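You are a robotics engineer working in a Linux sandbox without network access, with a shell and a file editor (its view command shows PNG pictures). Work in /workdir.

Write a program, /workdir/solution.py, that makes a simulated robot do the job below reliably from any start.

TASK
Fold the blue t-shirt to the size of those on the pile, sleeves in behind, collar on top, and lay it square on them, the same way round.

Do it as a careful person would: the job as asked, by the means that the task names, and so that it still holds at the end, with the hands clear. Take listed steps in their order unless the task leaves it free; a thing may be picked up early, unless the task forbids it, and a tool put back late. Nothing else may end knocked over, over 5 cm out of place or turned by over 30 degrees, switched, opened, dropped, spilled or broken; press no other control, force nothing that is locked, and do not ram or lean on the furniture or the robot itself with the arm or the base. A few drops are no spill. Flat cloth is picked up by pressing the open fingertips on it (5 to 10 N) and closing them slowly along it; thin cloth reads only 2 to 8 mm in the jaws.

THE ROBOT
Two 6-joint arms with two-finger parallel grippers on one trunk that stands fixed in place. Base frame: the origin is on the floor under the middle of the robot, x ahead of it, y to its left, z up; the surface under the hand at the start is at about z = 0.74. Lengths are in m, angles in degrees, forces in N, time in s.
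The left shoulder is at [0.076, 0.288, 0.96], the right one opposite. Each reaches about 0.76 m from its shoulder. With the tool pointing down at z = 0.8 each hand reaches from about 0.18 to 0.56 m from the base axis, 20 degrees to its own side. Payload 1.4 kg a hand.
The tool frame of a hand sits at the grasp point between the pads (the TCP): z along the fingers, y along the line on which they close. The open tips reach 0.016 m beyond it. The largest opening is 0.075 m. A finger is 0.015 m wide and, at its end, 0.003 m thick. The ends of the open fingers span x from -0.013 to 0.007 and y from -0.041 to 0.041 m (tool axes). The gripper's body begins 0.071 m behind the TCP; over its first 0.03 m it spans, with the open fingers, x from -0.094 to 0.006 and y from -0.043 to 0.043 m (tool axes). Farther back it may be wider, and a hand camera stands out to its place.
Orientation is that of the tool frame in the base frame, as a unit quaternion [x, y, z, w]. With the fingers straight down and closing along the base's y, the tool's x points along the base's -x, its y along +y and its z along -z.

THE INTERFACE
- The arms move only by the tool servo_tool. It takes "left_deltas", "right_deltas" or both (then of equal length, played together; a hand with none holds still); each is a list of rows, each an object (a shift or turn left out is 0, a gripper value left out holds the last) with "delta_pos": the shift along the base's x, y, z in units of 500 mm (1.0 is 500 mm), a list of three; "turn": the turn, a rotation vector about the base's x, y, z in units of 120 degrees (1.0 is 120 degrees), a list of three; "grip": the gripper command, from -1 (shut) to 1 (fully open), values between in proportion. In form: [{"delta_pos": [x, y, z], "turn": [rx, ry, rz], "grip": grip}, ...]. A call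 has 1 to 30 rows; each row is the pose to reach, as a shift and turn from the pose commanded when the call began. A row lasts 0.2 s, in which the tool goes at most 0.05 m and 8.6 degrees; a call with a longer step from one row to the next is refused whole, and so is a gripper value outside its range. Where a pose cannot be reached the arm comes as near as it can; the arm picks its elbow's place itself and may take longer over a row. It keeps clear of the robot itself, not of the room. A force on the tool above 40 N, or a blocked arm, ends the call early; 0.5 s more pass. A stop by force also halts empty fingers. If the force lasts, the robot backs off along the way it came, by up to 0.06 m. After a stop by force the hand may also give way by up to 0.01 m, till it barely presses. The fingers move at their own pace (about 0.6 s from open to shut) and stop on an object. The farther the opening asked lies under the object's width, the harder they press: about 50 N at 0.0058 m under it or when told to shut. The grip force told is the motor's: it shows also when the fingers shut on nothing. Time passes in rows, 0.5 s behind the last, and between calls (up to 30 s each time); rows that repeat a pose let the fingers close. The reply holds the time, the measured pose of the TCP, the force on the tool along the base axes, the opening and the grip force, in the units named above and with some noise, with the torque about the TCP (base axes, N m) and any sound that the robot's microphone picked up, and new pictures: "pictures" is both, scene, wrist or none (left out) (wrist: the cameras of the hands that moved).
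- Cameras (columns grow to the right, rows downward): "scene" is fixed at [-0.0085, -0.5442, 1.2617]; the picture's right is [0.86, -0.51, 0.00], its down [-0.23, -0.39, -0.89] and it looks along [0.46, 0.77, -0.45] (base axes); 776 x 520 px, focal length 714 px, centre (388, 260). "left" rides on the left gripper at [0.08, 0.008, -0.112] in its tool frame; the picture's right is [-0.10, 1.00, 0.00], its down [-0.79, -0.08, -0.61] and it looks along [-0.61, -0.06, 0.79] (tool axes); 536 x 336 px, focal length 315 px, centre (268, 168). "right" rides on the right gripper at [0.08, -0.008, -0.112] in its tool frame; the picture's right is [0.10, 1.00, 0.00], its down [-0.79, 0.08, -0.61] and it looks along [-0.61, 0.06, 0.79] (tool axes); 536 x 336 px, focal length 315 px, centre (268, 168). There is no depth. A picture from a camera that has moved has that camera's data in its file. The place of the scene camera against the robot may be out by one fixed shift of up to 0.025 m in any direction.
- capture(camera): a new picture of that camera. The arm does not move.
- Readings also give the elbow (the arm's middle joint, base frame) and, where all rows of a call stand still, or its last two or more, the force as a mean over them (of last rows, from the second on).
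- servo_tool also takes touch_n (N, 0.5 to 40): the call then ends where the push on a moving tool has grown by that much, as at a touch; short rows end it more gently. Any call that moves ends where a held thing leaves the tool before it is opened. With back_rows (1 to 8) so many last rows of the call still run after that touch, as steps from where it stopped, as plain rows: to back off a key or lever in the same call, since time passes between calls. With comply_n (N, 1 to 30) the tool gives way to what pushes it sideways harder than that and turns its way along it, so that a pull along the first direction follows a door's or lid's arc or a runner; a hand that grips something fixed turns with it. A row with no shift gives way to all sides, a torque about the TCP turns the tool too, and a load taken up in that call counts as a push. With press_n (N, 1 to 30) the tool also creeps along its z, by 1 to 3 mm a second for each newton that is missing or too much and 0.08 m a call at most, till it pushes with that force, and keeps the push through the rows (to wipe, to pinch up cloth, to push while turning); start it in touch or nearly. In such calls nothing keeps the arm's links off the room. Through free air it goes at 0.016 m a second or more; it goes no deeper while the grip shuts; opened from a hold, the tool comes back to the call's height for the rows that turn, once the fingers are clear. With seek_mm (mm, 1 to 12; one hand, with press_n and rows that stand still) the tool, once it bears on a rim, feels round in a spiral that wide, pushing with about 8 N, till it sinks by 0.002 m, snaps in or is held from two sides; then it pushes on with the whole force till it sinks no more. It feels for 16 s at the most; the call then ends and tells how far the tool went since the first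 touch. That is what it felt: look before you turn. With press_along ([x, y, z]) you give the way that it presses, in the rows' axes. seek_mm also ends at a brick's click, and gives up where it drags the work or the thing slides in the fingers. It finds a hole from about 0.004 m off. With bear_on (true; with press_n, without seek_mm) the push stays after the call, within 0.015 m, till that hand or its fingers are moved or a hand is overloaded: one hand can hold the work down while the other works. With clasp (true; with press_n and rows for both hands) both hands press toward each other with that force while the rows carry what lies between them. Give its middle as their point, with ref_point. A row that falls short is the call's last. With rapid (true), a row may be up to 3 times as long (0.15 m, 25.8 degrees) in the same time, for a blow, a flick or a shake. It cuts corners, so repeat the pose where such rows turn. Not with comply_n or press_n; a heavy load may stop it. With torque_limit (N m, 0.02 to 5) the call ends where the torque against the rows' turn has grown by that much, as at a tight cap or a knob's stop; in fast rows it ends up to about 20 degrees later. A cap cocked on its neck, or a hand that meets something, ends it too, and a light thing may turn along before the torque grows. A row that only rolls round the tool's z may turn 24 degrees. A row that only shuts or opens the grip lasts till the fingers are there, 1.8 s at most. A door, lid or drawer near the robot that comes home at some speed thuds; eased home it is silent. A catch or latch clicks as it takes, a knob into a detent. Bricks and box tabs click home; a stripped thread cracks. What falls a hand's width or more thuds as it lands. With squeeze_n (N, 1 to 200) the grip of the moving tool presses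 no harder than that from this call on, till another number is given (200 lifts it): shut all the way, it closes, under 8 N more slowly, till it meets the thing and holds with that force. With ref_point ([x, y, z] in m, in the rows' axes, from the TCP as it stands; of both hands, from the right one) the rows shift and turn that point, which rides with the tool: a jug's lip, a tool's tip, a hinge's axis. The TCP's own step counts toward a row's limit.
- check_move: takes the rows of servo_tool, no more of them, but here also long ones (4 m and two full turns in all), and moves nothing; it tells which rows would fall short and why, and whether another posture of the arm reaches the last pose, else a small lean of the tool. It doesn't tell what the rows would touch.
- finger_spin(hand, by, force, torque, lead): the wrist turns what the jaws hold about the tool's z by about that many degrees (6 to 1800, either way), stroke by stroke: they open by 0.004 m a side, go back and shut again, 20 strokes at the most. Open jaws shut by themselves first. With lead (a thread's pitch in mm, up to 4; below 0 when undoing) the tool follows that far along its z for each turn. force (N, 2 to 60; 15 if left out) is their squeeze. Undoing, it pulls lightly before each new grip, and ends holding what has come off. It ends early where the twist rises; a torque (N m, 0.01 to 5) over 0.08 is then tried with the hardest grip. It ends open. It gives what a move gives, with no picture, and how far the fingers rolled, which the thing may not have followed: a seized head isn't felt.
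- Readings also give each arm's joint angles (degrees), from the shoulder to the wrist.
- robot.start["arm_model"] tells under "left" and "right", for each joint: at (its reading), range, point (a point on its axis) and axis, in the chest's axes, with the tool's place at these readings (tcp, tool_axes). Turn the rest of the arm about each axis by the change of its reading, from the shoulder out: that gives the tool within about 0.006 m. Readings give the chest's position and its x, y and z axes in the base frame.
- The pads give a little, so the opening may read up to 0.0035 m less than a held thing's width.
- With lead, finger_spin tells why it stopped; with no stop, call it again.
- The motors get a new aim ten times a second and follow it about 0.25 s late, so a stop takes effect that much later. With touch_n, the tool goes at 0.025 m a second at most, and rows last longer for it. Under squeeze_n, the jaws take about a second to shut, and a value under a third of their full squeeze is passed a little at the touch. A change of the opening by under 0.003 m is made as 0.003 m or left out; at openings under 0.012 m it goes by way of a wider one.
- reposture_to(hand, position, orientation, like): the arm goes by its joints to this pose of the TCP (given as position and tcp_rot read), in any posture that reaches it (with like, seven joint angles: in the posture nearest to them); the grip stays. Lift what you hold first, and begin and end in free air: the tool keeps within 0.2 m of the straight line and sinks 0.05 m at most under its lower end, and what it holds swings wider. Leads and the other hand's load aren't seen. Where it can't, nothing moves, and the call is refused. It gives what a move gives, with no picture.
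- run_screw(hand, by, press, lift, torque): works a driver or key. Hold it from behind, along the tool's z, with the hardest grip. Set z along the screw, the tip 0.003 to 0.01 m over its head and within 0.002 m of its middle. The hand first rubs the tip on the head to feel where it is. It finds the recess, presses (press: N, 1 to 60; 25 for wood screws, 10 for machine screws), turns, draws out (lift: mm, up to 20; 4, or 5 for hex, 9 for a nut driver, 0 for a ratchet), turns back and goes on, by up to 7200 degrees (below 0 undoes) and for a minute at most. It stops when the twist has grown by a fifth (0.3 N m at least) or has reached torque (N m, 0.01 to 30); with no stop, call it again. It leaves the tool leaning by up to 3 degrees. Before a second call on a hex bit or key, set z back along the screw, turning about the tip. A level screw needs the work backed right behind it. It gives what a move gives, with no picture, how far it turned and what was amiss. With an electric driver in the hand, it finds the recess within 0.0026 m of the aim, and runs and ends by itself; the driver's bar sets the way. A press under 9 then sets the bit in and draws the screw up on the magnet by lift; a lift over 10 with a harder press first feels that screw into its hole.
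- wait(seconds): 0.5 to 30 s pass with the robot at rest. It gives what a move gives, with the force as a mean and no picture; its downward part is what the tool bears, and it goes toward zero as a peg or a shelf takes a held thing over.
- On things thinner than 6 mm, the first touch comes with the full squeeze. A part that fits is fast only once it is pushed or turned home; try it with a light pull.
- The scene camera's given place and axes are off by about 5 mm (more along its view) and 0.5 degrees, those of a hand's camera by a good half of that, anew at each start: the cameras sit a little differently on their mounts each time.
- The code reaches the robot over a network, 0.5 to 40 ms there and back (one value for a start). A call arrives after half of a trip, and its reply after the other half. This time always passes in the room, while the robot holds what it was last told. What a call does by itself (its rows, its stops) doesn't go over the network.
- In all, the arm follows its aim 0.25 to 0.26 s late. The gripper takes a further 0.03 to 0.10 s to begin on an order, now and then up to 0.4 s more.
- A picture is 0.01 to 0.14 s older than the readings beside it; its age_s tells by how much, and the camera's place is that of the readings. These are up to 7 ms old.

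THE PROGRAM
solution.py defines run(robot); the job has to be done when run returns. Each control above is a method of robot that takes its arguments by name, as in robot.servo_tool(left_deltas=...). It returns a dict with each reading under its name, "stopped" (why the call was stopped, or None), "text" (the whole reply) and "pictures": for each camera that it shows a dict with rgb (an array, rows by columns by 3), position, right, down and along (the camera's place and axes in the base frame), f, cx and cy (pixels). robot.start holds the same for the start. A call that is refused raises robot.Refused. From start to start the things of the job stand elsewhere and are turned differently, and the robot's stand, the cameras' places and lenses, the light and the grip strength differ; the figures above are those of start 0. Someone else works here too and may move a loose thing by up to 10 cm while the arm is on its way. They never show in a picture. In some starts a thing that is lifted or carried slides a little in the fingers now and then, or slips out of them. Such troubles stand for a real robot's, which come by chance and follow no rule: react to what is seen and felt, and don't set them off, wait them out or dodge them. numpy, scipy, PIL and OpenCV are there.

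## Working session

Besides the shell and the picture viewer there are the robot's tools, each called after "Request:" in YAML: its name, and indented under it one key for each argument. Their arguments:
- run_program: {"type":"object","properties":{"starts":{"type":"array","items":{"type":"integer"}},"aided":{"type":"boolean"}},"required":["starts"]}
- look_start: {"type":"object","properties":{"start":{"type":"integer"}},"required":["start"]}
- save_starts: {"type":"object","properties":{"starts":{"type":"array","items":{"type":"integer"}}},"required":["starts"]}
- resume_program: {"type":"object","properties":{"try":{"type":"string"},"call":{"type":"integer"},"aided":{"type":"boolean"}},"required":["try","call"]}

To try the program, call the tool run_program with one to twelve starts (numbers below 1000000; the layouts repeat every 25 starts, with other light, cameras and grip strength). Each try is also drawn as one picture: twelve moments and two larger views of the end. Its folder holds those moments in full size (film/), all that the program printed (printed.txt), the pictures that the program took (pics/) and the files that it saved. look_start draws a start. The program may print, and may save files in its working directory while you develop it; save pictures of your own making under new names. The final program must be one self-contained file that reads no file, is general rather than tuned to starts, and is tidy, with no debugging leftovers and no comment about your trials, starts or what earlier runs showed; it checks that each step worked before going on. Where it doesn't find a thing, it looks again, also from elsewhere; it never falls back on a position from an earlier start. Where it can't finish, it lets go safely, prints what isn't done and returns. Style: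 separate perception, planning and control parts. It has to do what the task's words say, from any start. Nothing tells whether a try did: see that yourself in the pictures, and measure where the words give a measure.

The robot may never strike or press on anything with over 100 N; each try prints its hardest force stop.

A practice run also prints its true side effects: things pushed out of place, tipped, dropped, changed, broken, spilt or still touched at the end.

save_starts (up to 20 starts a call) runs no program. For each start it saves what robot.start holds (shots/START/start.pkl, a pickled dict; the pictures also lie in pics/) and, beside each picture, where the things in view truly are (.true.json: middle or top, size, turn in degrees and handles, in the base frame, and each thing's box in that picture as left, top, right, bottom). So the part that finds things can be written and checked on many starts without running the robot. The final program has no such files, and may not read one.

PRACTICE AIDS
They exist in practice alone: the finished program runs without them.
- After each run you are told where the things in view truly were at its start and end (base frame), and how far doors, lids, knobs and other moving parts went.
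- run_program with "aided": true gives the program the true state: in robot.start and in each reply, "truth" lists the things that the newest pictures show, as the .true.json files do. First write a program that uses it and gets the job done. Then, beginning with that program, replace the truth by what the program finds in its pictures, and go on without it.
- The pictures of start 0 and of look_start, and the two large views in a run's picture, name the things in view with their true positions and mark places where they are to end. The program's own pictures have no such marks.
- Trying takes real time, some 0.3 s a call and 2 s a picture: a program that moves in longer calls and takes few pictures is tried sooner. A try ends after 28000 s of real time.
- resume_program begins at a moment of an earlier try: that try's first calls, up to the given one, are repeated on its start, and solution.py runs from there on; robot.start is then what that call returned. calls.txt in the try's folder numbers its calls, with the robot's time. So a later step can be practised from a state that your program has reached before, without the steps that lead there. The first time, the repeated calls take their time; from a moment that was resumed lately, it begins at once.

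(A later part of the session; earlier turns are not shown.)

```bash
cd /workdir; cat src/c_planning.py src/d_control.py
```

```text
# ======================================================================================
# Planning
# ======================================================================================
# A move is a dict {hand: Pose}; a path is a list of moves.

REST = {"left": hand_pose((0.27, 0.32), 0.24, -10, (10, 0)),
        "right": hand_pose((0.27, -0.32), 0.24, 0, (10, 0))}
MOST_ROLL, MOST_LEAN = 108, 70

HALF_FOLD_AT = 0.218              # from the hem
HALF_FOLD_GRIP = 0.143            # to either side of the middle
RELEASE_DRAG = 0.025              # how far the half-folded shirt follows the fingers as they leave
SIDE_FOLD_AT = 0.09               # to the left of the middle
SIDE_FOLD_GRIP = (0.02, -0.008)   # beyond the first fold, and beyond the collar's middle
PACKET_FLOORS = {"left": 0.047, "right": 0.056}    # the layers under the last fold are thicker at the near end
STATION = Frame(0.33, -0.14, 15)  # where both hands reach the pile best
MOST_SLANT = 23                   # of the pile's course


def raised(move, height):
    return {hand: pose.moved(UP * height) for hand, pose in move.items()}


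def step_count(a, b, step, angle_step=7):
    return max(1, *(int(np.ceil(max(np.linalg.norm(a[hand].tip - b[hand].tip) / step,
                                    np.linalg.norm(turn_between(a[hand].rot, b[hand].rot)) / angle_step)))
                    for hand in b))


def line(a, b, step, angle_step=7):
    """The straight path from one move to the next, without the first."""
    count = step_count(a, b, step, angle_step)
    return [{hand: a[hand].moved((b[hand].tip - a[hand].tip) * share, turn_between(a[hand].rot, b[hand].rot) * share)
             for hand in b} for share in np.arange(1, count + 1) / count]


def between(hand, a, b, share):
    """A pose on the way between two others, with the wrist's roll changing evenly, clear of its stops."""
    axis = np.cross(a.rot[:, 2], b.rot[:, 2])
    pose = a.moved(share * (b.tip - a.tip), share * np.degrees(axis))
    roll = np.interp(share, (0, 1), [Posture(hand, end).roll for end in (a, b)])
    for _ in range(3):
        pose = pose.moved(0, (roll - Posture(hand, pose).roll) * pose.rot[:, 2])
    return pose


def reachable(hand, pose, calibration):
    return Posture(hand, pose).reachable and Posture(hand, calibration.reading(hand, pose)).reachable


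def within_reach(hand, poses, calibration):
    """The same fingertip path, with the hand gradually leaning and rolling where the arm needs it."""
    def ramped(needs):
        index = np.arange(len(needs))
        return (np.asarray(needs) - 3 * np.abs(index[:, None] - index)).max(1)

    def leaning(pose, angle):
        return pose.moved(0, -angle * Posture(hand, pose).side)

    def least_lean(pose):
        options = sorted(range(-20, MOST_LEAN, 2), key=abs)
        too_far = Posture(hand, pose).stretch > 0.45
        return next((a for a in options if reachable(hand, leaning(pose, a), calibration)), MOST_LEAN * too_far)

    leans = np.array([least_lean(p) for p in poses])
    poses = [leaning(p, a) for p, a in zip(poses, ramped(leans.clip(0)) - ramped((-leans).clip(0)))]
    rolls = np.array([Posture(hand, calibration.reading(hand, p)).roll for p in poses])
    way = np.sign(rolls[np.abs(rolls).argmax()])
    excess = ramped(np.maximum(way * rolls - MOST_ROLL, 0))
    return [p.moved(0, -way * a * p.rot[:, 2]) for p, a in zip(poses, excess)]


def stance(hand, xy, yaw, calibration, least):
    """The smallest change of yaw, and then the smallest pitch, that lets a hand press at a place."""
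    for change in sorted(range(-40, 41, 5), key=abs):
        for pitch in range(least, 46):
            tilt = pitch * heading(yaw + change)
            if all(reachable(hand, hand_pose(xy, h, yaw + change, tilt), calibration) for h in (-0.02, 0.03)):
                return change, pitch
    raise Unfinished(f"the {hand} hand cannot reach the t-shirt")


def viewpoint(hand, xy, height=0.42, ray=36):
    """A pose that shows a place between the open fingers, from as nearly overhead as can be."""
    target = np.array([*xy, TABLE])
    azimuth = bearing(target - SHOULDER[hand])
    cos, sin = heading(ray)
    for back in np.arange(0, 0.45, 0.03):
        for lower in (0, 0.03, 0.06):
            eye = target + (height - lower) * UP - back * np.append(heading(azimuth), 0)
            sight = (target - eye) / np.linalg.norm(target - eye)
            for across in (90, 75, 60, 45, 30):
                closing = np.append(heading(azimuth + 90 + (across if hand == "right" else -across)), 0)
                closing = closing - sight * (closing @ sight)
                closing /= np.linalg.norm(closing)
                behind = np.cross(closing, sight)
                rot = np.column_stack([cos * behind - sin * sight, closing, sin * behind + cos * sight])
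                pose = Pose(eye - rot @ TIP_TO_CAMERA, rot)
                posture = Posture(hand, pose)
                if posture.reachable and abs(posture.roll) < MOST_ROLL:
                    return pose
    return REST[hand]


class Hold(NamedTuple):
    """Both hands on one fold line, which runs along `angle` from the right hand to the left.

    Yaws count from that line; a pitch swings the tips along the hand's yaw, a lean to the
    right of the line. `rise` is how much higher the right hand is than the left.
    """
    x: float
    y: float
    angle: float
    height: float
    span: float
    left_yaw: float
    right_yaw: float
    left_pitch: float
    right_pitch: float
    left_lean: float = 0.0
    right_lean: float = 0.0
    rise: float = 0.0

    def move(self):
        move = {}
        for hand, side, yaw, pitch, lean in (("left", 1, self.left_yaw, self.left_pitch, self.left_lean),
                                             ("right", -1, self.right_yaw, self.right_pitch, self.right_lean)):
            xy = (self.x, self.y) + side * self.span / 2 * heading(self.angle)
            tilt = pitch * heading(self.angle + yaw) + lean * heading(self.angle - 90)
            move[hand] = hand_pose(xy, self.height - side * self.rise / 2, self.angle + yaw, tilt)
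        return move


def through(holds, step):
    """The path through a row of holds, without the first; the hands keep their distance."""
    path = []
    for a, b in zip(holds, holds[1:]):
        count = step_count(a.move(), b.move(), step)
        path += [Hold(*values).move() for values in np.linspace(a, b, count + 1)[1:]]
    return path


def half_fold_grip(shirt, calibration):
    """The hands on the flat shirt's waist line, facing each other."""
    left, right = shirt.world([(HALF_FOLD_AT, HALF_FOLD_GRIP), (HALF_FOLD_AT, -HALF_FOLD_GRIP)])
    left_yaw, left_pitch = stance("left", left, shirt.angle - 90, calibration, 10)
    right_yaw, right_pitch = stance("right", right, shirt.angle + 90, calibration, 10)
    return Hold(*(left + right) / 2, shirt.angle + 90, 0, 2 * HALF_FOLD_GRIP,
                left_yaw - 180, right_yaw, left_pitch, right_pitch)


def half_fold_paths(grip, target):
    """Hang the shirt from its waist, then draw it down so that it trails out, face up, at the target."""
    span = grip.span + 0.006

    def over(u, height, lean):
        return Hold(*target.world((u, 0)), target.angle + 90, height, span, -180, -10, 10, 12, lean, lean)

    top = over(0.21, 0.24, 20)
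    carry = [grip, grip._replace(height=0.05, span=span - 0.002),
             grip._replace(height=0.24, span=span, left_lean=10, right_lean=10), top]
    lay = [top, over(0.19, 0.19, 25), over(0.10, 0.10, 25), over(0.04, 0.045, 20), over(0, 0.022, 10)]
    return through(carry, 0.03), through(lay, 0.025)


def side_fold_grip(halved, collar, calibration):
    """The hands one behind the other on the line where the left sleeve is to turn under."""
    near = halved.world((SIDE_FOLD_GRIP[0], SIDE_FOLD_AT))
    far = halved.world(halved.local(collar.xy) + (SIDE_FOLD_GRIP[1], SIDE_FOLD_AT))
    angle = bearing(far - near)
    left_yaw, left_pitch = stance("left", far, angle - 10, calibration, 5)
    right_yaw, right_pitch = stance("right", near, angle, calibration, 28)
    return Hold(*(near + far) / 2, angle, 0.003, np.linalg.norm(far - near),
                left_yaw - 10, right_yaw, left_pitch, right_pitch)


LAY = dict(u=-0.011, v=0.044, width=0.138, rise=0.03, skew=0.005, arc=0.62, start=-0.012, twist=1.0)


def side_fold_paths(grip, pile):
    """Hang the shirt over the pile and lay it in an S: out to the right, and back over itself.

    The long right flap goes down first and ends up underneath; the short left one hangs
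    inside the second stroke, so both sleeves are behind the front panel.
    """
    span, end = grip.span + 0.004, pile.shifted(LAY["u"], LAY["v"])
    width, rise, skew, arc = LAY["width"], LAY["rise"], LAY["skew"], LAY["arc"]

    def over(right, height, rise=0.0, lean=15):
        ahead = skew * rise / LAY["rise"]
        return Hold(*end.world((ahead, -right)), pile.angle + LAY["twist"], PILE_HEIGHT + height, span, -20, 0, 5, 8, 20, -lean, rise)

    top, out = over(LAY["start"], 0.345, rise), width + 0.015
    carry = [grip, grip._replace(height=0.05),
             grip._replace(height=0.36, span=span, left_lean=10, right_lean=-10), top]
    lay = [top, over(LAY["start"], 0.325, rise), over(out, width, rise),
           over(out * (1 - arc), width * arc + 0.005), over(0.025, 0.045, lean=10), over(0, 0.026, lean=5)]
    return through(carry, 0.03), through(lay, 0.02)


def pile_hover(hand, pile):
    """A hand a little above the pile, much as it will stand to lay the shirt, with the pile in its view."""
    u, v, yaw, pitch = {"left": (-0.04, 0.06, -35, 5), "right": (-0.085, 0, 0, -6)}[hand]
    return {hand: hand_pose(pile.world((u, v)), 0.15, pile.angle + yaw, pitch * heading(pile.angle + yaw))}


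def half_fold_place(pile):
    """Where to lay the half-folded shirt: aslant, in the free part of the table beside the pile."""
    return Frame(0.42, np.clip(0.0, pile.y + 0.31, pile.y + 0.485), 50)


def pile_station(pile, halved):
    """Where to slide the pile to: as near to the left arm as the half-folded shirt allows."""
    corners = mirrored([(0, 0.165), (0.03, 0.205), (0.125, 0.23), (0.19, 0.137)])
    rim = halved.world(np.vstack(np.linspace(corners, np.roll(corners, -1, 0), 30)))
    for y in np.arange(STATION.y, pile.y, -0.004):
        leeway = (y - pile.y) * np.tan(np.radians(MOST_SLANT))
        station = STATION._replace(x=np.clip(STATION.x, pile.x - leeway, pile.x + leeway), y=y)
        gaps = [np.abs(Frame(*frame).local(rim)) - (0.09, PILE_WIDTH / 2) for frame in np.linspace(pile, station, 12)]
        if np.max(gaps, axis=2).min() > 0.01:
            return station
    return pile


def pusher(pile, way, gap, height):
    """The right hand's open fingertips beside the pile, to push it to the left (way 1) or right (-1).

    Pushing to the right, with the shirt on top, the fingers lean well away from its edge.
    """
    xy = pile.world((0.004, -way * (PILE_WIDTH / 2 + 0.004 + gap)))
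    return {"right": hand_pose(xy, height, pile.angle - 90 * way, (8 if way > 0 else -16) * pile.axes[1])}


def push_moves(pile, goal):
    """The moves that bring the fingers down beside the pile, and those that slide it sideways to a goal.

    The fingers slip along its edge, so the pile has to turn square to its course, and to the goal's angle last.
    """
    def square_to(xy):
        return np.clip(bearing(way * (xy - pile.xy)) - 90, -MOST_SLANT - 8, MOST_SLANT + 8)

    way, gap, height = (1, 0.025, 0.012) if goal.y > pile.y else (-1, 0.04, 0.015)
    bend = goal.xy - way * min(0.1, abs(goal.y - pile.y) / 2) * heading((square_to(goal.xy) + goal.angle) / 2 + 90)
    start = pile._replace(angle=square_to(bend))
    gap += 0.001 * abs(start.angle - pile.angle)
    return ([pusher(start, way, gap, h) for h in (0.12, 0.03, height)],
            [pusher(frame, way, 0, height) for frame in (start, Frame(*bend, start.angle), goal)])
# ======================================================================================
# Control
# ======================================================================================

class Arms:
    """Moves the hands through true poses, allowing for the calibration and the soft joints."""
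    STIFFNESS = np.array([80, 72, 80, 20, 30, 30.0])      # N m per radian
    EMPTY = 0.001                                         # a smaller opening has no cloth in it
    SHORT_ROW = re.compile(r"(\w+) hand out of reach.*?row (\d+).*?short by ([\d.]+) m and ([\d.]+)")

    def __init__(self, robot, calibration):
        self.robot, self.calibration, self.reading = robot, calibration, robot.start
        self.sent = {hand: read_pose(robot.start, hand) for hand in HANDS}

    # ---- state

    def aim(self, hands=HANDS):
        return {hand: self.calibration.truly(hand, self.sent[hand]) for hand in hands}

    def where(self, hand):
        return self.calibration.truly(hand, read_pose(self.reading, hand))

    def distance(self, move):
        return max(np.linalg.norm(self.where(hand).tip - pose.tip) for hand, pose in move.items())

    def gap(self, hand):
        return self.reading[hand + "_finger_gap"]

    def holds(self, hand):
        return self.EMPTY < self.gap(hand) < 0.015

    def push_down(self, hand):
        return self.reading.get(hand + "_mean force", self.reading[hand + "_wrist_force"])[2]

    def view(self, hand):
        return View({**self.reading, "pictures": self.robot.capture(camera=hand)["pictures"]}, hand)

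    # ---- calls

    def _commands(self, path, ease):
        """The poses to command so that the fingertips truly follow the path."""
        columns = {}
        for hand in path[0]:
            poses = [move[hand] for move in path]
            poses = within_reach(hand, poses, self.calibration) if ease else poses
            columns[hand] = [self.calibration.reading(hand, pose) for pose in poses]
        commands, last = [], self.sent
        for poses in zip(*columns.values()):
            move = dict(zip(columns, poses))
            commands += line(last, move, 0.045, 8)
            last = move
        return commands

    def _call(self, commands, openings=()):
        """One call of servo_tool; gives how many of its rows are behind the hands, 0 if they are held up."""
        rows = {}
        for hand in commands[0]:
            start = self.sent[hand]
            rows[hand + "_deltas"] = [
                {"delta_pos": ((pose.tip - start.tip - TIP * (pose.rot - start.rot)[:, 2]) / 0.5).tolist(),
                 "turn": (turn_between(start.rot, pose.rot) / 120).tolist()}
                for pose in (move[hand] for move in commands)]
            for row, opening in zip(rows[hand + "_deltas"], openings):
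                row["grip"] = 2 * float(opening) / WIDE_OPEN - 1
        self.reading = self.robot.servo_tool(**rows)
        if self.reading["stopped"]:
            self.sent.update({hand: read_pose(self.reading, hand) for hand in commands[0]})
            return 0
        short = self.SHORT_ROW.findall(self.reading["text"])      # such a row is the call's last
        done = min([int(row) for _, row, _, _ in short] + [len(commands)])
        self.sent.update(commands[done - 1])
        for hand, _, distance, angle in short:
            self.sent[hand] = self.sent[hand].towards(read_pose(self.reading, hand), float(distance), float(angle))
        return done if all(float(distance) < 0.03 for _, _, distance, _ in short) else 0

    def _resync(self, hands):
        """In free air a hand stands where it was sent; where it doesn't, the robot has changed its aim."""
        for hand in hands:
            pose, sent = read_pose(self.reading, hand), self.sent[hand]
            if np.linalg.norm(pose.tip - sent.tip) > 0.012 or np.linalg.norm(turn_between(pose.rot, sent.rot)) > 4:
                self.sent[hand] = pose

    def follow(self, path, opening=None, settle=0, ease=True):
        """Run along a path; tells whether it got to the end."""
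        commands = self._commands(path, ease)
        commands += commands[-1:] * settle
        openings = [] if opening is None else [opening] * 30
        while commands:
            lead = line(self.sent, commands[0], 0.046, 8.2)
            done = self._call((lead + commands[1:])[:30], openings)
            if not done:
                return False
            commands = commands[max(1, done + 1 - len(lead)):]
        return True

    def go(self, *moves, step=0.04, **options):
        """Straight through the given moves; tells whether it got to the end."""
        path, last = [], self.aim()
        for move in moves:
            path += line(last, move, step)
            last = move
        return self.follow(path, **options)

    def grip(self, hands, opening):
        self._call([{hand: self.sent[hand] for hand in hands}], [opening])

    # ---- with empty hands

    def fly(self, move):
        """Through free air, above everything on the table; tells whether the open hands arrived."""
        def above(poses):
            return {hand: pose.moved(UP * max(0, TABLE + 0.16 - pose.tip[2])) for hand, pose in poses.items()}

        for _ in range(2):
            start, end = above(self.aim(move)), above(move)
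            way = [{hand: between(hand, start[hand], end[hand], share) for hand in move} for share in (1 / 3, 2 / 3)]
            self.go(start, *way, end, move, opening=WIDE_OPEN, settle=1)
            self._resync(move)
            if self.distance(move) < 0.015:
                return True
        return False

    def rest(self, *hands):
        for hand in hands:
            if self.distance({hand: REST[hand]}) > 0.03:
                self.fly({hand: REST[hand]})

    def push(self, descent, stroke):
        """Bring the right hand down and along a stroke, then clear; tells whether nothing was in the way."""
        done = (self.fly(descent[0]) and self.go(descent[1]) and self.go(descent[2], step=0.01, settle=1)
                and self.where("right").tip[2] < TABLE + 0.027 and self.go(*stroke, step=0.015, settle=1))
        back = descent[2]["right"].tip - stroke[0]["right"].tip
        clear = {"right": self.aim()["right"].moved(0.025 * back / np.linalg.norm(back) + 0.01 * UP)}
        self.go(clear, raised(clear, 0.14))
        return done

    # ---- with cloth

    def _pressing(self, move, forces):
        """The aim beyond a touch at which the soft joints yield so as to press straight down."""
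        aim = {}
        for hand, pose in move.items():
            posture = Posture(hand, pose)
            aim[hand] = pose.moved(*posture.effect(-np.degrees(forces[hand] * posture.levers[:, 2] / self.STIFFNESS)))
        return aim

    def pinch(self, move, opening, force):
        """Press the open fingertips on the cloth and close them slowly along it."""
        touch = {hand: p.moved(UP * max(-0.007 * p.rot[2, 0], 0.013 * p.rot[2, 0])) for hand, p in move.items()}
        forces = dict.fromkeys(move, force)
        self.go(raised(touch, 0.02), step=0.03, opening=opening, ease=False)
        self.go(touch, self._pressing(touch, forces), step=0.007, settle=3, ease=False)
        for _ in range(2):
            missing = {hand: force - self.push_down(hand) for hand in move}
            if max(missing.values()) < 1.5:
                break
            forces = {hand: forces[hand] + np.clip(missing[hand], 0, 4) for hand in move}
            self.go(self._pressing(touch, forces), step=0.007, settle=3, ease=False)
        aim = {hand: self.sent[hand] for hand in move}
        rows = [raised(aim, 0.0003 * (row % 2)) for row in range(7)]      # moving rows keep their pace
        if self._call(rows, np.linspace(opening, 0.008, 8)[1:]) < len(rows):
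            self._call(line(self.sent, aim, 0.01))
        self.grip(move, 0.0)

    def carry(self, path, settle):
        """Follow a path with the cloth in both hands; gives the part that is left when one loses it."""
        for _ in range(3):
            arrived = self.follow(path, settle=settle)
            self._resync(HANDS)
            if arrived:
                return []
            path = path[int(np.argmin([self.distance(move) for move in path])):]
            if not all(map(self.holds, HANDS)):
                break
        return path

    def release(self, direction, floors, length):
        """Open a little and draw the fingers out of the fold, smoothing its edge down as they go."""
        self.grip(HANDS, 0.02)
        start = self.aim()
        stroke = [{hand: Pose(np.append(p.tip[:2] + out * direction, TABLE + floors[hand] + height), p.rot)
                   for hand, p in start.items()} for out, height in ((0.02, 0.018), (0.035, 0.009), (length, 0.009))]
        self.go(*stroke, step=0.012)
        self.go(raised(stroke[-1], 0.06), raised(stroke[-1], 0.16))

    def let_go(self):
        """Set down whatever the hands still hold, open them and lift them clear."""
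        holding = [hand for hand in HANDS if self.holds(hand)]
        if holding:
            lowest = min(pose.tip[2] for pose in self.aim(holding).values())
            self.go(raised(self.aim(), min(0, TABLE + PILE_HEIGHT + 0.04 - lowest)), step=0.02)
        self.grip(HANDS, 0.03)
        self.go(raised(self.aim(), 0.06), step=0.02)
```

```bash
cd /workdir; cat src/e_job.py src/y_vars.py src/z_hook.py; cat build.sh; cat dev/ed.py
```

```text
# ======================================================================================
# Job
# ======================================================================================

class Job:
    LOOKOUTS = [(0.38, -0.42), (0.42, 0.0), (0.4, -0.22), (0.42, 0.2)]
    GLANCES = [(0, 0), (-0.05, -0.04), (0.04, 0.05)]
    TRIES = 3

    def __init__(self, robot):
        self.calibration = Calibration()
        self.arms = Arms(robot, self.calibration)
        self.first_views = [View(robot.start, hand) for hand in HANDS]
        self.home = self.pile = None        # where the pile belongs, and where it is
        self.laid = False                   # whether the shirt lies on it

    # ---- looking

    def overhead(self, xy):
        hand, other = HANDS if xy[1] > 0.15 else HANDS[::-1]
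        self.arms.rest(other)
        self.arms.fly({hand: viewpoint(hand, xy)})
        return self.arms.view(hand)

    def find(self, shape, near=None, wide=True):
        """Look for a shape from overhead: round where it should be, then all over the table."""
        places = [near.world((shape.middle, 0)) + glance for glance in self.GLANCES] if near else []
        for xy in places + (self.LOOKOUTS if wide else []):
            views = [self.overhead(xy)]
            frame = locate(shape, views, self.calibration, near, adjust=shape is FLAT_SHIRT)
            glimpse = not frame and search(shape, views, self.calibration, near)
            if glimpse and np.linalg.norm(glimpse.world((shape.middle, 0)) - xy) > 0.05:
                views = [self.overhead(glimpse.world((shape.middle, 0)))]
                frame = locate(shape, views, self.calibration, glimpse, adjust=shape is FLAT_SHIRT)
            if frame:
                return frame
        return None

    def need(self, shape, near=None):
        frame = self.find(shape, near)
        if frame is None:
            raise Unfinished(f"{shape.name} was not found")
        return frame

    def approach(self, shape, frame, hover, adjust=False):
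        """Bring hands to their hover over a thing, following it till they see it where they expect it."""
        for _ in range(self.TRIES + 1):
            move = hover(frame)
            if not self.arms.fly(move):
                raise Unfinished(f"the way to {shape.name} is blocked")
            seen = locate(shape, [self.arms.view(hand) for hand in move], self.calibration, frame, adjust)
            if seen and seen.distance(frame) < 0.03:
                return seen
            frame = seen or self.need(shape, frame)
        raise Unfinished(f"{shape.name} could not be seen clearly from close by")

    # ---- handling the cloth

    def take(self, move, opening, wanted):
        """Pinch the cloth with both hands; one that catches too few layers tries again, pressing harder."""
        todo = dict(move)
        self.arms.pinch(todo, opening, 7)
        for force in (8, 9):
            todo = {hand: move[hand] for hand in todo if self.arms.gap(hand) < wanted[hand]}
            if todo:
                self.arms.grip(todo, 0.02)
                self.arms.go(raised(todo, 0.03), step=0.015)
                self.arms.pinch(todo, opening, force)
        return all(map(self.arms.holds, HANDS))

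    def fold(self, grip, opening, wanted, carry, lay):
        """Take the cloth, hang it up and lay it down; if it is lost on the way up, put it back."""
        left = self.arms.carry(carry, settle=4) if self.take(grip.move(), opening, wanted) else carry
        if left:
            self.arms.follow(carry[:len(carry) - len(left) + 1][::-1])
            self.arms.let_go()
            return False
        left = self.arms.carry(lay, settle=1)
        if left and not self.arms.follow(left):
            raise Unfinished("the t-shirt could not be laid down")
        return True

    # ---- steps

    def meet_shirt(self, shirt, *levels):
        """Come down over the flat shirt; its known outline calibrates both arms on the way."""
        for height, span in levels:
            def hover(frame):
                return half_fold_grip(frame, self.calibration)._replace(height=height, span=span).move()

            shirt = self.approach(FLAT_SHIRT, shirt, hover, adjust=True)
        return shirt

    def fold_in_half(self, shirt):
        """Fold the hem half behind the collar half; gives the frame of the half-folded shirt."""
        place = half_fold_place(self.pile)
        for _ in range(self.TRIES):
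            shirt = self.meet_shirt(shirt, (0.15, 0.34), (0.05, 2 * HALF_FOLD_GRIP))
            grip = half_fold_grip(shirt, self.calibration)
            if self.fold(grip, 0.06, dict.fromkeys(HANDS, 0.0024), *half_fold_paths(grip, place)):
                self.arms.release(-place.axes[0], dict.fromkeys(HANDS, 0), 0.05)
                return self.need(HALVED_SHIRT, place.shifted(-RELEASE_DRAG))
            shirt = self.need(FLAT_SHIRT, shirt)
        raise Unfinished("the t-shirt would not stay in the fingers")

    def fetch_pile(self, halved):
        """Slide the pile to where both hands reach it, and measure it there with each."""
        self.arms.rest("left")
        for attempt in range(self.TRIES):
            self.pile = self.approach(PILE, self.pile, lambda frame: pusher(frame, 1, -0.06, 0.15))
            if attempt == 0:
                self.home = self.pile
            station = pile_station(self.pile, halved)
            if self.arms.push(*push_moves(self.pile, station)):
                self.pile = station
            self.pile = self.approach(PILE, self.pile, lambda frame: pile_hover("right", frame))
            if self.pile.local(station.xy)[1] < 0.03:
                return
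        raise Unfinished("the pile could not be slid within reach of both hands")

    def pile_views(self):
        """Pictures of the pile from close by: the right hand's, with open and shut fingers, then the left's."""
        self.arms.rest("left")
        self.arms.fly(pile_hover("right", self.pile))
        views = [self.arms.view("right")]
        self.arms.grip(["right"], 0.004)
        views.append(self.arms.view("right"))
        self.arms.rest("right")
        self.arms.fly(pile_hover("left", self.pile))
        return views + [self.arms.view("left")]

    def measure_pile(self):
        """Locate the pile with both hands at once, so that they agree on its place."""
        for _ in range(self.TRIES):
            seen = locate(PILE, self.pile_views(), self.calibration, self.pile, adjust=True)
            if seen and seen.distance(self.pile) < 0.04:
                self.pile = seen
                return
            self.pile = seen or self.need(PILE, self.pile)
        raise Unfinished("the pile could not be seen clearly from close by")

    def meet_halved_shirt(self, halved):
        """Hover over the half-folded shirt: the right hand finds the fold, the left hand the collar."""
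        collar = halved.shifted(COLLAR_ON_HALVED)
        for height in (0.07, 0.07, 0.11, 0.07):
            grip = side_fold_grip(halved.shifted(-0.025), collar.shifted(-0.025), self.calibration)
            hover = grip._replace(height=height).move()
            if self.arms.distance({"left": hover["left"]}) > 0.15:
                self.arms.rest("right")
                self.arms.fly(raised({"left": hover["left"]}, 0.16 - height))
            if not self.arms.fly(hover):
                raise Unfinished("the way to the half-folded t-shirt is blocked")
            seen = locate(HALVED_SHIRT, [self.arms.view("right")], self.calibration, halved)
            neck = seen and find_collar([self.arms.view("left")], self.calibration, seen.shifted(COLLAR_ON_HALVED),
                                        HALVED_SHIRT.top)
            if neck and seen.distance(halved) < 0.035:
                return side_fold_grip(seen, neck, self.calibration)
            halved = seen or self.need(HALVED_SHIRT, halved)
            collar = halved.shifted(COLLAR_ON_HALVED)
        raise Unfinished("the collar of the half-folded t-shirt was not found")

    def fold_onto_pile(self, halved):
        """Fold both sides behind the front, laying the shirt on the pile as it folds."""
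        for _ in range(self.TRIES):
            self.measure_pile()
            grip = self.meet_halved_shirt(halved)
            if self.fold(grip, 0.065, {"left": 0.0036, "right": 0.0026}, *side_fold_paths(grip, self.pile)):
                self.arms.release(self.pile.axes[1], PACKET_FLOORS, 0.06)
                self.laid = True
                return
            halved = self.need(HALVED_SHIRT, halved)
        raise Unfinished("the half-folded t-shirt would not stay in the fingers")

    def faults(self):
        """What is wrong with the folded shirt on the pile."""
        views = self.pile_views()
        collars = [find_collar([view], self.calibration, self.pile.shifted(COLLAR_ON_PACKET), PACKET_HEIGHT)
                   for view in views[::2]]
        edges = overhang(views, self.calibration, self.pile)
        faults = []
        if not any(abs(self.pile.local(collar.world(NECK))[1]) < 0.025 for collar in collars if collar):
            faults.append("the collar does not show in the middle on top")
        if edges is None or np.abs(edges).max() > 0.025 or np.abs(edges[::2] + edges[1::2]).max() > 0.025:
            faults.append("the folded t-shirt does not match the pile's edges")
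        return faults

    def spot_pile(self):
        """Where the pile is now; once the shirt hides it, the shirt shows its place."""
        for glance in self.GLANCES if self.laid else ():
            packet = search(PACKET, [self.overhead(self.pile.xy + glance)], self.calibration, self.pile)
            if packet:
                return packet
        return self.need(PILE, self.pile)

    def return_pile(self):
        """Slide the pile back to where it stood."""
        for _ in range(self.TRIES):
            if abs(self.pile.y - self.home.y) > 0.03:
                self.arms.rest("left")
                if self.arms.push(*push_moves(self.pile, self.home)):
                    self.pile = self.home
                self.pile = self.spot_pile()
        if np.linalg.norm(self.pile.xy - self.home.xy) > 0.05:
            raise Unfinished("the pile is not back in its place")

    def fold_shirt(self):
        shirt = locate(FLAT_SHIRT, self.first_views, Calibration(), adjust=True) or self.need(FLAT_SHIRT)
        shirt = self.meet_shirt(shirt, (0.24, 0.42))
        self.pile = self.need(PILE)
        halved = self.fold_in_half(shirt)
        self.fetch_pile(halved)
        self.fold_onto_pile(halved)
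        return self.faults()


def run(robot):
    job, undone = Job(robot), []
    try:
        undone += job.fold_shirt()
    except (Unfinished, robot.Refused) as reason:
        undone.append(f"the t-shirt is not folded on the pile: {reason}")
        job.arms.let_go()
    try:
        if job.home:
            job.return_pile()
    except (Unfinished, robot.Refused) as reason:
        undone.append(str(reason))
    job.arms.rest("right", "left")
    print("Not done: " + "; ".join(undone) if undone else "Done: the t-shirt lies folded on the pile.")
VARS={}


# ---- development hook
import os, sys, time, pickle, traceback
np.set_printoptions(suppress=True, linewidth=200, precision=1)
def log(*a):
    with open('log.txt', 'a') as f: print(*a, file=f)
TRUTH = {}; REC = []; T0 = time.time()
def note(reading):
    for o in reading.get('truth') or []:
        for k in ('blue', 'pink', 'cream'):
            if k in o['name']: TRUTH[k] = o
_call = Arms._call
def call(s, commands, openings=()):
    ok = _call(s, commands, openings); L = s.reading; s.n = getattr(s, 'n', 0) + 1
    names = [f.name for f in traceback.extract_stack()[:-1] if f.name not in ('follow', 'go', '<module>', 'run', '<genexpr>', '<listcomp>', '_run_code', '_run_module_as_main')][-3:]
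    t = '#%d t=%.0f %s' % (s.n, L['time_s'], '.'.join(names))
    for h in commands[0]:
        p = read_pose(L, h); t += ' | %s %s e%s %.1fd Fz %.1f gap %.4f %.0fN' % (h[0], (s.where(h).tip * 1000 - (0, 0, 740)).round(), ((p.tip - s.sent[h].tip) * 1000).round(), np.linalg.norm(turn_between(p.rot, s.sent[h].rot)), s.push_down(h), s.gap(h), L[h + '_grasp_force'])
    log(' '.join(t.split()))
    for l in L['text'].split('\n'):
        if not l.startswith(('left_', 'right_', 'chest', 'time_s', 'left joints allow', 'right joints allow', 'pictures', 'stops so')): log('  >>', l)
    return ok
Arms._call = call
_view = Arms.view
def view(s, hand):
    L = s.robot.capture(camera=hand); note(L); L = {**s.reading, 'pictures': L['pictures']}; v = View(L, hand); v.index = len(REC)
    REC.append(dict(hand=hand, reading=L, mean=s.calibration.mean.copy(), cov=s.calibration.covariance.copy(), truth=dict(TRUTH), by=[f.name for f in traceback.extract_stack()[-5:-1]])); return v
Arms.view = view
_fit = fit; FITS = []
def fit(*a):
    g = _fit(*a); FITS.append(g); return g
_locate = locate
def locate(shape, views, calibration, near=None, adjust=False):
    FITS.clear(); f = _locate(shape, views, calibration, near, adjust); t = ''
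    if not FITS: log('LOC', shape.name, [getattr(v, 'index', -1) for v in views], 'NOTHING'); return f
    g = max(FITS, key=lambda s: s.support)
    if shape is FLAT_SHIRT and 'blue' in TRUTH:
        c = np.array(TRUTH['blue']['own_corners'])[:, :2]; hem = (c[0] + c[1]) / 2; T = Frame(*hem, bearing(TRUTH['blue']['neck'][:2] - hem))
        t = 'err %s %.1f' % (T.local(g.frame.world((.22, 0))) * 1000 - (220, 0), g.frame.angle - T.angle)
    if shape is PILE and 'pink' in TRUTH: t = 'err %s %.1f' % ((g.frame.xy - TRUTH['pink']['centre'][:2]) * 1000, g.frame.angle - TRUTH['pink']['yaw'] - 90)
    if shape is HALVED_SHIRT and 'blue' in TRUTH: t = 'neck %s' % (g.frame.local(TRUTH['blue']['neck'][:2]) * 1000)
    log('LOC', shape.name, [getattr(v, 'index', -1) for v in views], 'ok' if f else 'NONE', '(%.3f %.3f %.1f)' % g.frame, 'sup %.2f spread %.1f' % (g.support, g.spread * 1000), t)
    if adjust and f: log('   cal', *[x for h in HANDS for x in (calibration.of(h)[:6], calibration.of(h)[6:9] * 1000, calibration.of(h)[12:] * 1000)])
    return f
_collar = find_collar
def find_collar(views, calibration, near, height):
    c = _collar(views, calibration, near, height)
    log('COL', [v.index for v in views], *([near.local(c.xy) * 1000, c.angle - near.angle] if c else ['NONE']), *(['neck', c.local(TRUTH['blue']['neck'][:2]) * 1000] if c and 'blue' in TRUTH else [])); return c
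_overhang = overhang
def overhang(views, calibration, pile):
    o = _overhang(views, calibration, pile); log('OVER', [v.index for v in views], None if o is None else o * 1000, 'pile', '(%.4f %.4f %.1f)' % pile, 'true', TRUTH.get('pink', {}).get('centre')); return o
_search = search
def search(shape, views, calibration, near=None):
    f = _search(shape, views, calibration, near)
    if shape is PACKET: log('PACKET', [v.index for v in views], f and '(%.4f %.4f %.1f)' % f, 'true', TRUTH.get('pink', {}).get('centre'))
    return f
_run = run
def run(robot):
    st = int(os.getcwd().split('start')[-1].split('_')[0]); note(robot.start)
    if st in VARS: log('VAR', VARS[st])
    for k, x in VARS.get(st, {}).items():
        if k in LAY: LAY[k] = x
        else: globals()[k] = x
    try:
        if robot.start['time_s'] > 1: exec(open('/workdir/dev/exp.py').read(), globals()); experiment(robot)
        else: _run(robot)
    except Exception: log(traceback.format_exc()); print('EXC')
    pickle.dump(REC, open('rec.pkl', 'wb')); log('wall %.0f' % (time.time() - T0))
#!/bin/sh
cd /workdir
if [ "$1" = final ]; then cat src/[a-e]_*.py > solution.py; else cat src/[a-e]_*.py src/y_vars.py src/z_hook.py > solution.py; fi
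python -c "import solution"
def sub(path, a, b, n=1):
    s=open(path).read(); assert s.count(a)==n,(path,a,s.count(a)); open(path,'w').write(s.replace(a,b))
def between(path,a,b,new):
    s=open(path).read(); i=s.index(a); j=s.index(b,i) if b else len(s); open(path,'w').write(s[:i]+new+s[j:])
a='/workdir/src/a_geometry.py'; b='/workdir/src/b_perception.py'; c='/workdir/src/c_planning.py'; d='/workdir/src/d_control.py'; e='/workdir/src/e_job.py'; z='/workdir/src/z_hook.py'
```

```bash
cd /workdir; cat dev/exp.py; cat dev/q.py; cat dev/queue.json; ls tries 2>/dev/null | tail -20; ls; cat dev/fx.py; cat dev/pilet.py
```

```text
import json
def experiment(robot):
    global job, arms, grip, pile
    Q = json.load(open('/workdir/dev/queue.json')); state, code = Q[0]; json.dump(Q[1:], open('/workdir/dev/queue.json', 'w'))
    log('VAR', state, code)
    S = pickle.load(open(f'/workdir/dev/states/{state}.pkl', 'rb'))
    job = Job.__new__(Job); job.calibration = c = Calibration(); c.mean, c.covariance = S['mean'], S['cov']
    job.arms = arms = Arms(robot, c); arms.sent = {h: Pose(*p) for h, p in S['sent'].items()}
    job.pile = pile = Frame(*S['pile']); grip = Hold(*S['grip']); job.laid = True; job.home = Frame(*S['home'], 1) if S['home'] else None
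    exec(code, globals())
def shape(tag):
    b = TRUTH['blue']; P = Frame(*TRUTH['pink']['centre'][:2], TRUTH['pink']['yaw'] + 90) if 'pink' in TRUTH else pile
    C = np.array(sorted(P.local(np.array(b['corners'])[:, :2]).tolist())); C = np.array(sorted(C[:2].tolist(), key=lambda c: -c[1]) + sorted(C[2:].tolist(), key=lambda c: -c[1]))
    log('SHAPE', tag, (C * 1000).round().astype(int).tolist(), 'neck', (P.local(b['neck'][:2]) * 1000).round(), 'top', b['top_z'], 'mid', b['centre'][2])
def snap(tag, cams=('right', 'left')):
    for cam in cams:
        L = arms.robot.capture(camera=cam); note(L); im = L['pictures'][cam]['rgb'][..., ::-1]
        cv2.imwrite(f'snap_{len([f for f in os.listdir(".") if f.startswith("snap")]):02d}_{tag}_{cam}.jpg', im if cam == 'scene' else im[::-1, ::-1])
    shape(tag)
def lay(cuts=(), cams=('right', 'left')):
    path = side_fold_paths(grip, pile)[1]; last = 0
    for k in cuts:
        arms.follow(path[last:k]); last = k; snap(f'row{k}', cams)
    arms.carry(path[last:], settle=1)
def release(): arms.release(pile.axes[1], PACKET_FLOORS, 0.06)
def final():
    arms.fly({'left': raised(arms.aim(), 0)['left'].moved([0, 0.2, 0.05])}); arms.fly(pile_hover('right', pile)); v = [arms.view('right')]; arms.grip(['right'], 0.004); v += [arms.view('right')] * 2
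    overhang(v, job.calibration, pile); shape('final')
def at_end():
    path = side_fold_paths(grip, pile)[1]
    arms.sent = {h: job.calibration.reading(h, within_reach(h, [m[h] for m in path], job.calibration)[-1]) for h in HANDS}
def track(pts, opening=None, step=0.012, start=None, **k):
    """pts: (left, up, roll) from the start; values may be (left hand, right hand) pairs"""
    start = start or arms.aim(); V = np.append(pile.axes[1], 0); U = np.append(pile.axes[0], 0)
    g = lambda x, i: x[i] if isinstance(x, tuple) else x
    moves = [{h: start[h].moved(g(p[0], i) * V + g(p[1], i) * UP, -g(p[2] if len(p) > 2 else 0, i) * U) for i, h in enumerate(HANDS)} for p in pts]
    return arms.go(*moves, step=step, opening=opening, **k)
def away(): arms.go(raised(arms.aim(), 0.05), step=0.02); arms.go(raised(arms.aim(), 0.1))
import json
def queue(*jobs): json.dump(jobs,open('/workdir/dev/queue.json','w'))
[]build.sh
dev
log.txt
pics
runs
shots
solution.py
src
start0
v
"""fx.py RUN RUN ...: top-down views of the packets of resumed tries"""
import sys,glob,re; sys.path.insert(0,'/workdir/dev'); from rec import *
ims=[]; N=int(os.environ.get('N',300)); size=0.3; res=size/N
for r_ in sys.argv[1:]:
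  for d in sorted(glob.glob(f'/workdir/runs/{r_}*'),key=os.path.getmtime):
    R=pickle.load(open(d+'/rec.pkl','rb')); L=open(d+'/log.txt').read(); m=re.findall(r'OVER \[(\d+), (\d+), (\d+)\] (.*?) pile \(([-\d. ]+)\)',L); tag=d.split('/')[-1].replace('start','')
    if 'Traceback' in L: print(tag,L[L.index('Traceback'):][-600:])
    for l in re.findall(r'SHAPE (?!final)(.*)',L): print('   ',l)
    if not m: print(tag,'no packet'); continue
    for mm in m:
        im=np.zeros((N,N,3),np.uint8); P=true_pile(R[int(mm[0])]); E=Frame(*map(float,mm[4].split()))
        for i in (int(mm[1]),int(mm[0])):
            r=R[i]; v=View(r['reading'],r['hand'])
            U,V=np.meshgrid(np.linspace(size/2,-size/2,N),np.linspace(size/2,-size/2,N),indexing='ij')
            W=P.world(np.dstack([U,V])); px=v.project(np.dstack([W,np.clip(0.805-0.1*U,0.797,0.815)]),r['mean'][Calibration.part(r['hand'])]).astype('f4')-.5
            a=cv2.remap(np.ascontiguousarray(r['reading']['pictures'][r['hand']]['rgb']),px[...,0],px[...,1],cv2.INTER_LINEAR)[...,::-1]; k=(v.sample(v.clear,px,0)>0)|(im.sum(2)==0); im[k]=a[k]
        q=lambda uv:(int((size/2-uv[1])/res),int((size/2-uv[0])/res))
        cv2.rectangle(im,q((.1145,.0945)),q((-.1145,-.0945)),(255,255,255),1)
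        b=r['truth']['blue']; C=P.local(np.array(b['corners'])[:,:2])
        cv2.polylines(im,[np.array([q(c) for c in C])],True,(0,0,255),1); cv2.circle(im,q(P.local(b['neck'][:2])),3,(0,255,255),-1)
        cv2.putText(im,tag,(3,14),0,.5,(0,255,255),1); ims.append(im)
        C=np.array(sorted(C.tolist())); C=np.array(sorted(C[:2].tolist(),key=lambda c:-c[1])+sorted(C[2:].tolist(),key=lambda c:-c[1]))
        print(tag,' '.join('%d,%d'%tuple(c) for c in (C*1000).round()),'neck %d,%d'%tuple((P.local(b['neck'][:2])*1000).round()),'top',round(b['top_z']*1000-782),'over',re.sub(r'\.5|\s+(?=\s)','',mm[3]),'err %d,%d'%tuple((P.local(E.xy)*1000).round()),'%.0f'%(E.angle-P.angle),'' if not os.environ.get('V') else re.findall(r'VAR (.*)',L))
cv2.imwrite('/workdir/v/a.png',tile(ims,min(len(ims),int(os.environ.get('COLS',6)))))
import sys; sys.path.insert(0,'/workdir/dev'); from rec import *
run=sys.argv[1]
for st in sys.argv[2:]:
    last=None; out=[]
    for r in recs(run,st):
        t=r['truth']
        if 'pink' in t and 'cream' in t:
            k=(tuple(t['pink']['centre'][:2]),t['pink']['yaw'],tuple(t['cream']['centre'][:2]),t['cream']['yaw'])
            if k!=last: out.append('p%s %s c-p%s %s'%(k[0],k[1]+90,((np.array(k[2])-k[0])*1000).round(),k[3]+90)); last=k
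    print(st,' | '.join(out))
```

```bash
cd /workdir; ls -t runs | head -12; for r in 040 041 042; do for d in runs/${r}*; do echo == $d; cat $d/log.txt | cut -c1-260; done; done
```

```text
042_start220
041_start220
040_start207
039_start207
038_start207
037_start207
036_start220
035_start207
034_start215
034_start216
034_start214
034_start201
== runs/040_start207
VAR 034_207 at_end();S=arms.aim();arms.grip(HANDS,0.03);track([(0.005,0.04)]);track([(0.016,0.035)],opening=0.009,start=S,settle=2);snap("up",["right"]);track([(0.016,(-0.025,-0.02))],start=S,settle=2,step=0.008);snap("pat",["right"]);away();final()
#1 t=119 experiment.grip | l [378. -98. 67.] e[-3. -1. -1.] 0.7d Fz -0.2 gap 0.0302 0N | r [ 239. -143. 70.] e[4. 4. 2.] 1.0d Fz 0.7 gap 0.0296 0N
#2 t=120 experiment.track | l [376. -94. 104.] e[-3. -2. -4.] 0.9d Fz -1.7 gap 0.0302 0N | r [ 233. -141. 107.] e[-1. 0. -1.] 0.4d Fz -0.9 gap 0.0296 0N
#3 t=122 experiment.track | l [375. -84. 100.] e[-1. -2. -3.] 0.4d Fz -0.1 gap 0.0084 0N | r [ 230. -132. 104.] e[-1. -1. 1.] 0.6d Fz 0.3 gap 0.0092 0N
SHAPE up [[-108, 63], [-110, -91], [93, 69], [103, -86]] neck [101. -15.] top 0.823 mid 0.795
#4 t=124 experiment.track | l [379. -85. 54.] e[ 3. -3. 12.] 0.9d Fz 4.6 gap 0.0084 0N | r [ 232. -129. 55.] e[2. 2. 7.] 0.4d Fz 6.2 gap 0.0092 0N
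SHAPE pat [[-112, 73], [-111, -89], [92, 73], [97, -92]] neck [102. -15.] top 0.824 mid 0.794
#5 t=126 experiment.away | l [374. -80. 88.] e[-2. 2. -5.] 0.2d Fz -1.8 gap 0.0084 0N | r [ 229. -132. 97.] e[-1. -0. -1.] 0.4d Fz -3.9 gap 0.0092 0N
#6 t=127 experiment.away | l [377. -81. 187.] e[ 0. 1. -6.] 0.5d Fz -1.9 gap 0.0084 0N | r [ 229. -133. 195.] e[-1. -2. -3.] 0.4d Fz -2.7 gap 0.0092 0N
#7 t=130 experiment.final.fly | l [379. 116. 241.] e[ 2. -2. -2.] 0.2d Fz 0.9 gap 0.0750 0N
#8 t=132 experiment.final.fly | r [ 251. -186. 153.] e[-0. 0. 3.] 0.6d Fz 1.3 gap 0.0750 0N
#9 t=133 experiment.final.grip | r [ 250. -187. 151.] e[-0. -1. 1.] 0.1d Fz 0.3 gap 0.0042 0N
OVER [0, 1, 1] [ -9.5   2.5 -16.5   4.5] pile (0.3320 -0.1605 17.5) true [0.334, -0.157, 0.771]
SHAPE final [[-111, 73], [-110, -90], [94, 74], [98, -91]] neck [101. -14.] top 0.823 mid 0.794
wall 84
== runs/041_start220
VAR 034_220 at_end();arms.grip(HANDS,0.04);away();final()
#1 t=113 experiment.grip | l [391. -84. 66.] e[-4. -3. -2.] 1.0d Fz -0.4 gap 0.0404 0N | r [ 250. -125. 69.] e[1. 1. 1.] 0.6d Fz 0.5 gap 0.0398 0N
#2 t=114 experiment.away | l [392. -82. 113.] e[-2. -1. -5.] 0.7d Fz -1.0 gap 0.0404 0N | r [ 249. -125. 117.] e[-1. 1. -1.] 0.6d Fz -2.4 gap 0.0398 0N
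#3 t=115 experiment.away | l [393. -82. 220.] e[-1. -1. 2.] 0.4d Fz -4.5 gap 0.0404 0N | r [ 249. -126. 215.] e[-0. 0. -3.] 0.6d Fz -2.8 gap 0.0398 0N
#4 t=118 experiment.final.fly | l [397. 119. 267.] e[ 3. -0. -1.] 0.4d Fz 1.5 gap 0.0750 0N
#5 t=121 experiment.final.fly | r [ 265. -166. 154.] e[2. 1. 3.] 0.6d Fz 2.0 gap 0.0747 0N
#6 t=122 experiment.final.grip | r [ 265. -167. 152.] e[1. 1. 2.] 0.3d Fz 1.1 gap 0.0043 0N
OVER [0, 1, 1] [ -6.5  -0.5 -19.5  10.5] pile (0.3448 -0.1428 16.6) true [0.347, -0.142, 0.771]
SHAPE final [[-108, 57], [-107, -102], [88, 75], [97, -102]] neck [104. -14.] top 0.822 mid 0.794
wall 72
== runs/042_start220
VAR 034_220 at_end();S=arms.aim();arms.grip(HANDS,0.03);track([(0.005,0.04)]);track([(0.016,0.035)],opening=0.009,start=S,settle=2);snap("up",["right"]);track([(0.016,(-0.025,-0.02))],start=S,settle=2,step=0.008);snap("pat",["right"]);away();final()
#1 t=113 experiment.grip | l [391. -84. 66.] e[-4. -3. -2.] 1.0d Fz -0.4 gap 0.0303 0N | r [ 250. -126. 69.] e[1. 1. 1.] 0.5d Fz 0.5 gap 0.0297 0N
#2 t=114 experiment.track | l [390. -76. 103.] e[-3. -0. -4.] 0.6d Fz -1.2 gap 0.0303 0N | r [ 246. -121. 107.] e[-1. 1. -1.] 0.5d Fz -1.9 gap 0.0297 0N
#3 t=116 experiment.track | l [388. -66. 100.] e[-2. -0. -3.] 0.4d Fz -0.1 gap 0.0085 0N | r [ 244. -112. 103.] e[-1. -1. 0.] 0.5d Fz 0.1 gap 0.0095 0N
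SHAPE up [[-108, 57], [-107, -102], [87, 75], [97, -102]] neck [104. -14.] top 0.822 mid 0.794
#4 t=118 experiment.track | l [392. -68. 50.] e[ 3. -3. 7.] 0.9d Fz 2.1 gap 0.0085 0N | r [ 247. -109. 55.] e[3. 3. 7.] 0.8d Fz 6.5 gap 0.0095 0N
SHAPE pat [[-105, 69], [-106, -101], [93, 72], [97, -103]] neck [104. -15.] top 0.822 mid 0.793
#5 t=119 experiment.away | l [389. -64. 88.] e[-1. 1. -5.] 0.3d Fz -0.6 gap 0.0085 0N | r [ 243. -113. 95.] e[-2. -2. -3.] 0.6d Fz -1.2 gap 0.0095 0N
#6 t=120 experiment.away | l [388. -65. 188.] e[-1. 1. -5.] 0.4d Fz -2.8 gap 0.0085 0N | r [ 244. -112. 196.] e[-1. -1. -2.] 0.7d Fz -3.5 gap 0.0095 0N
#7 t=123 experiment.final.fly | l [390. 135. 243.] e[1. 0. 0.] 0.6d Fz 0.3 gap 0.0750 0N
#8 t=125 experiment.final.fly | r [ 265. -166. 153.] e[1. 1. 3.] 0.4d Fz 0.9 gap 0.0745 0N
#9 t=126 experiment.final.grip | r [ 265. -167. 153.] e[2. 0. 3.] 0.3d Fz 0.7 gap 0.0034 0N
OVER [0, 1, 1] [-12.5  -0.5 -19.5  10.5] pile (0.3448 -0.1428 16.6) true [0.347, -0.142, 0.771]
SHAPE final [[-109, 68], [-106, -103], [93, 72], [98, -103]] neck [104. -15.] top 0.822 mid 0.794
wall 81
```

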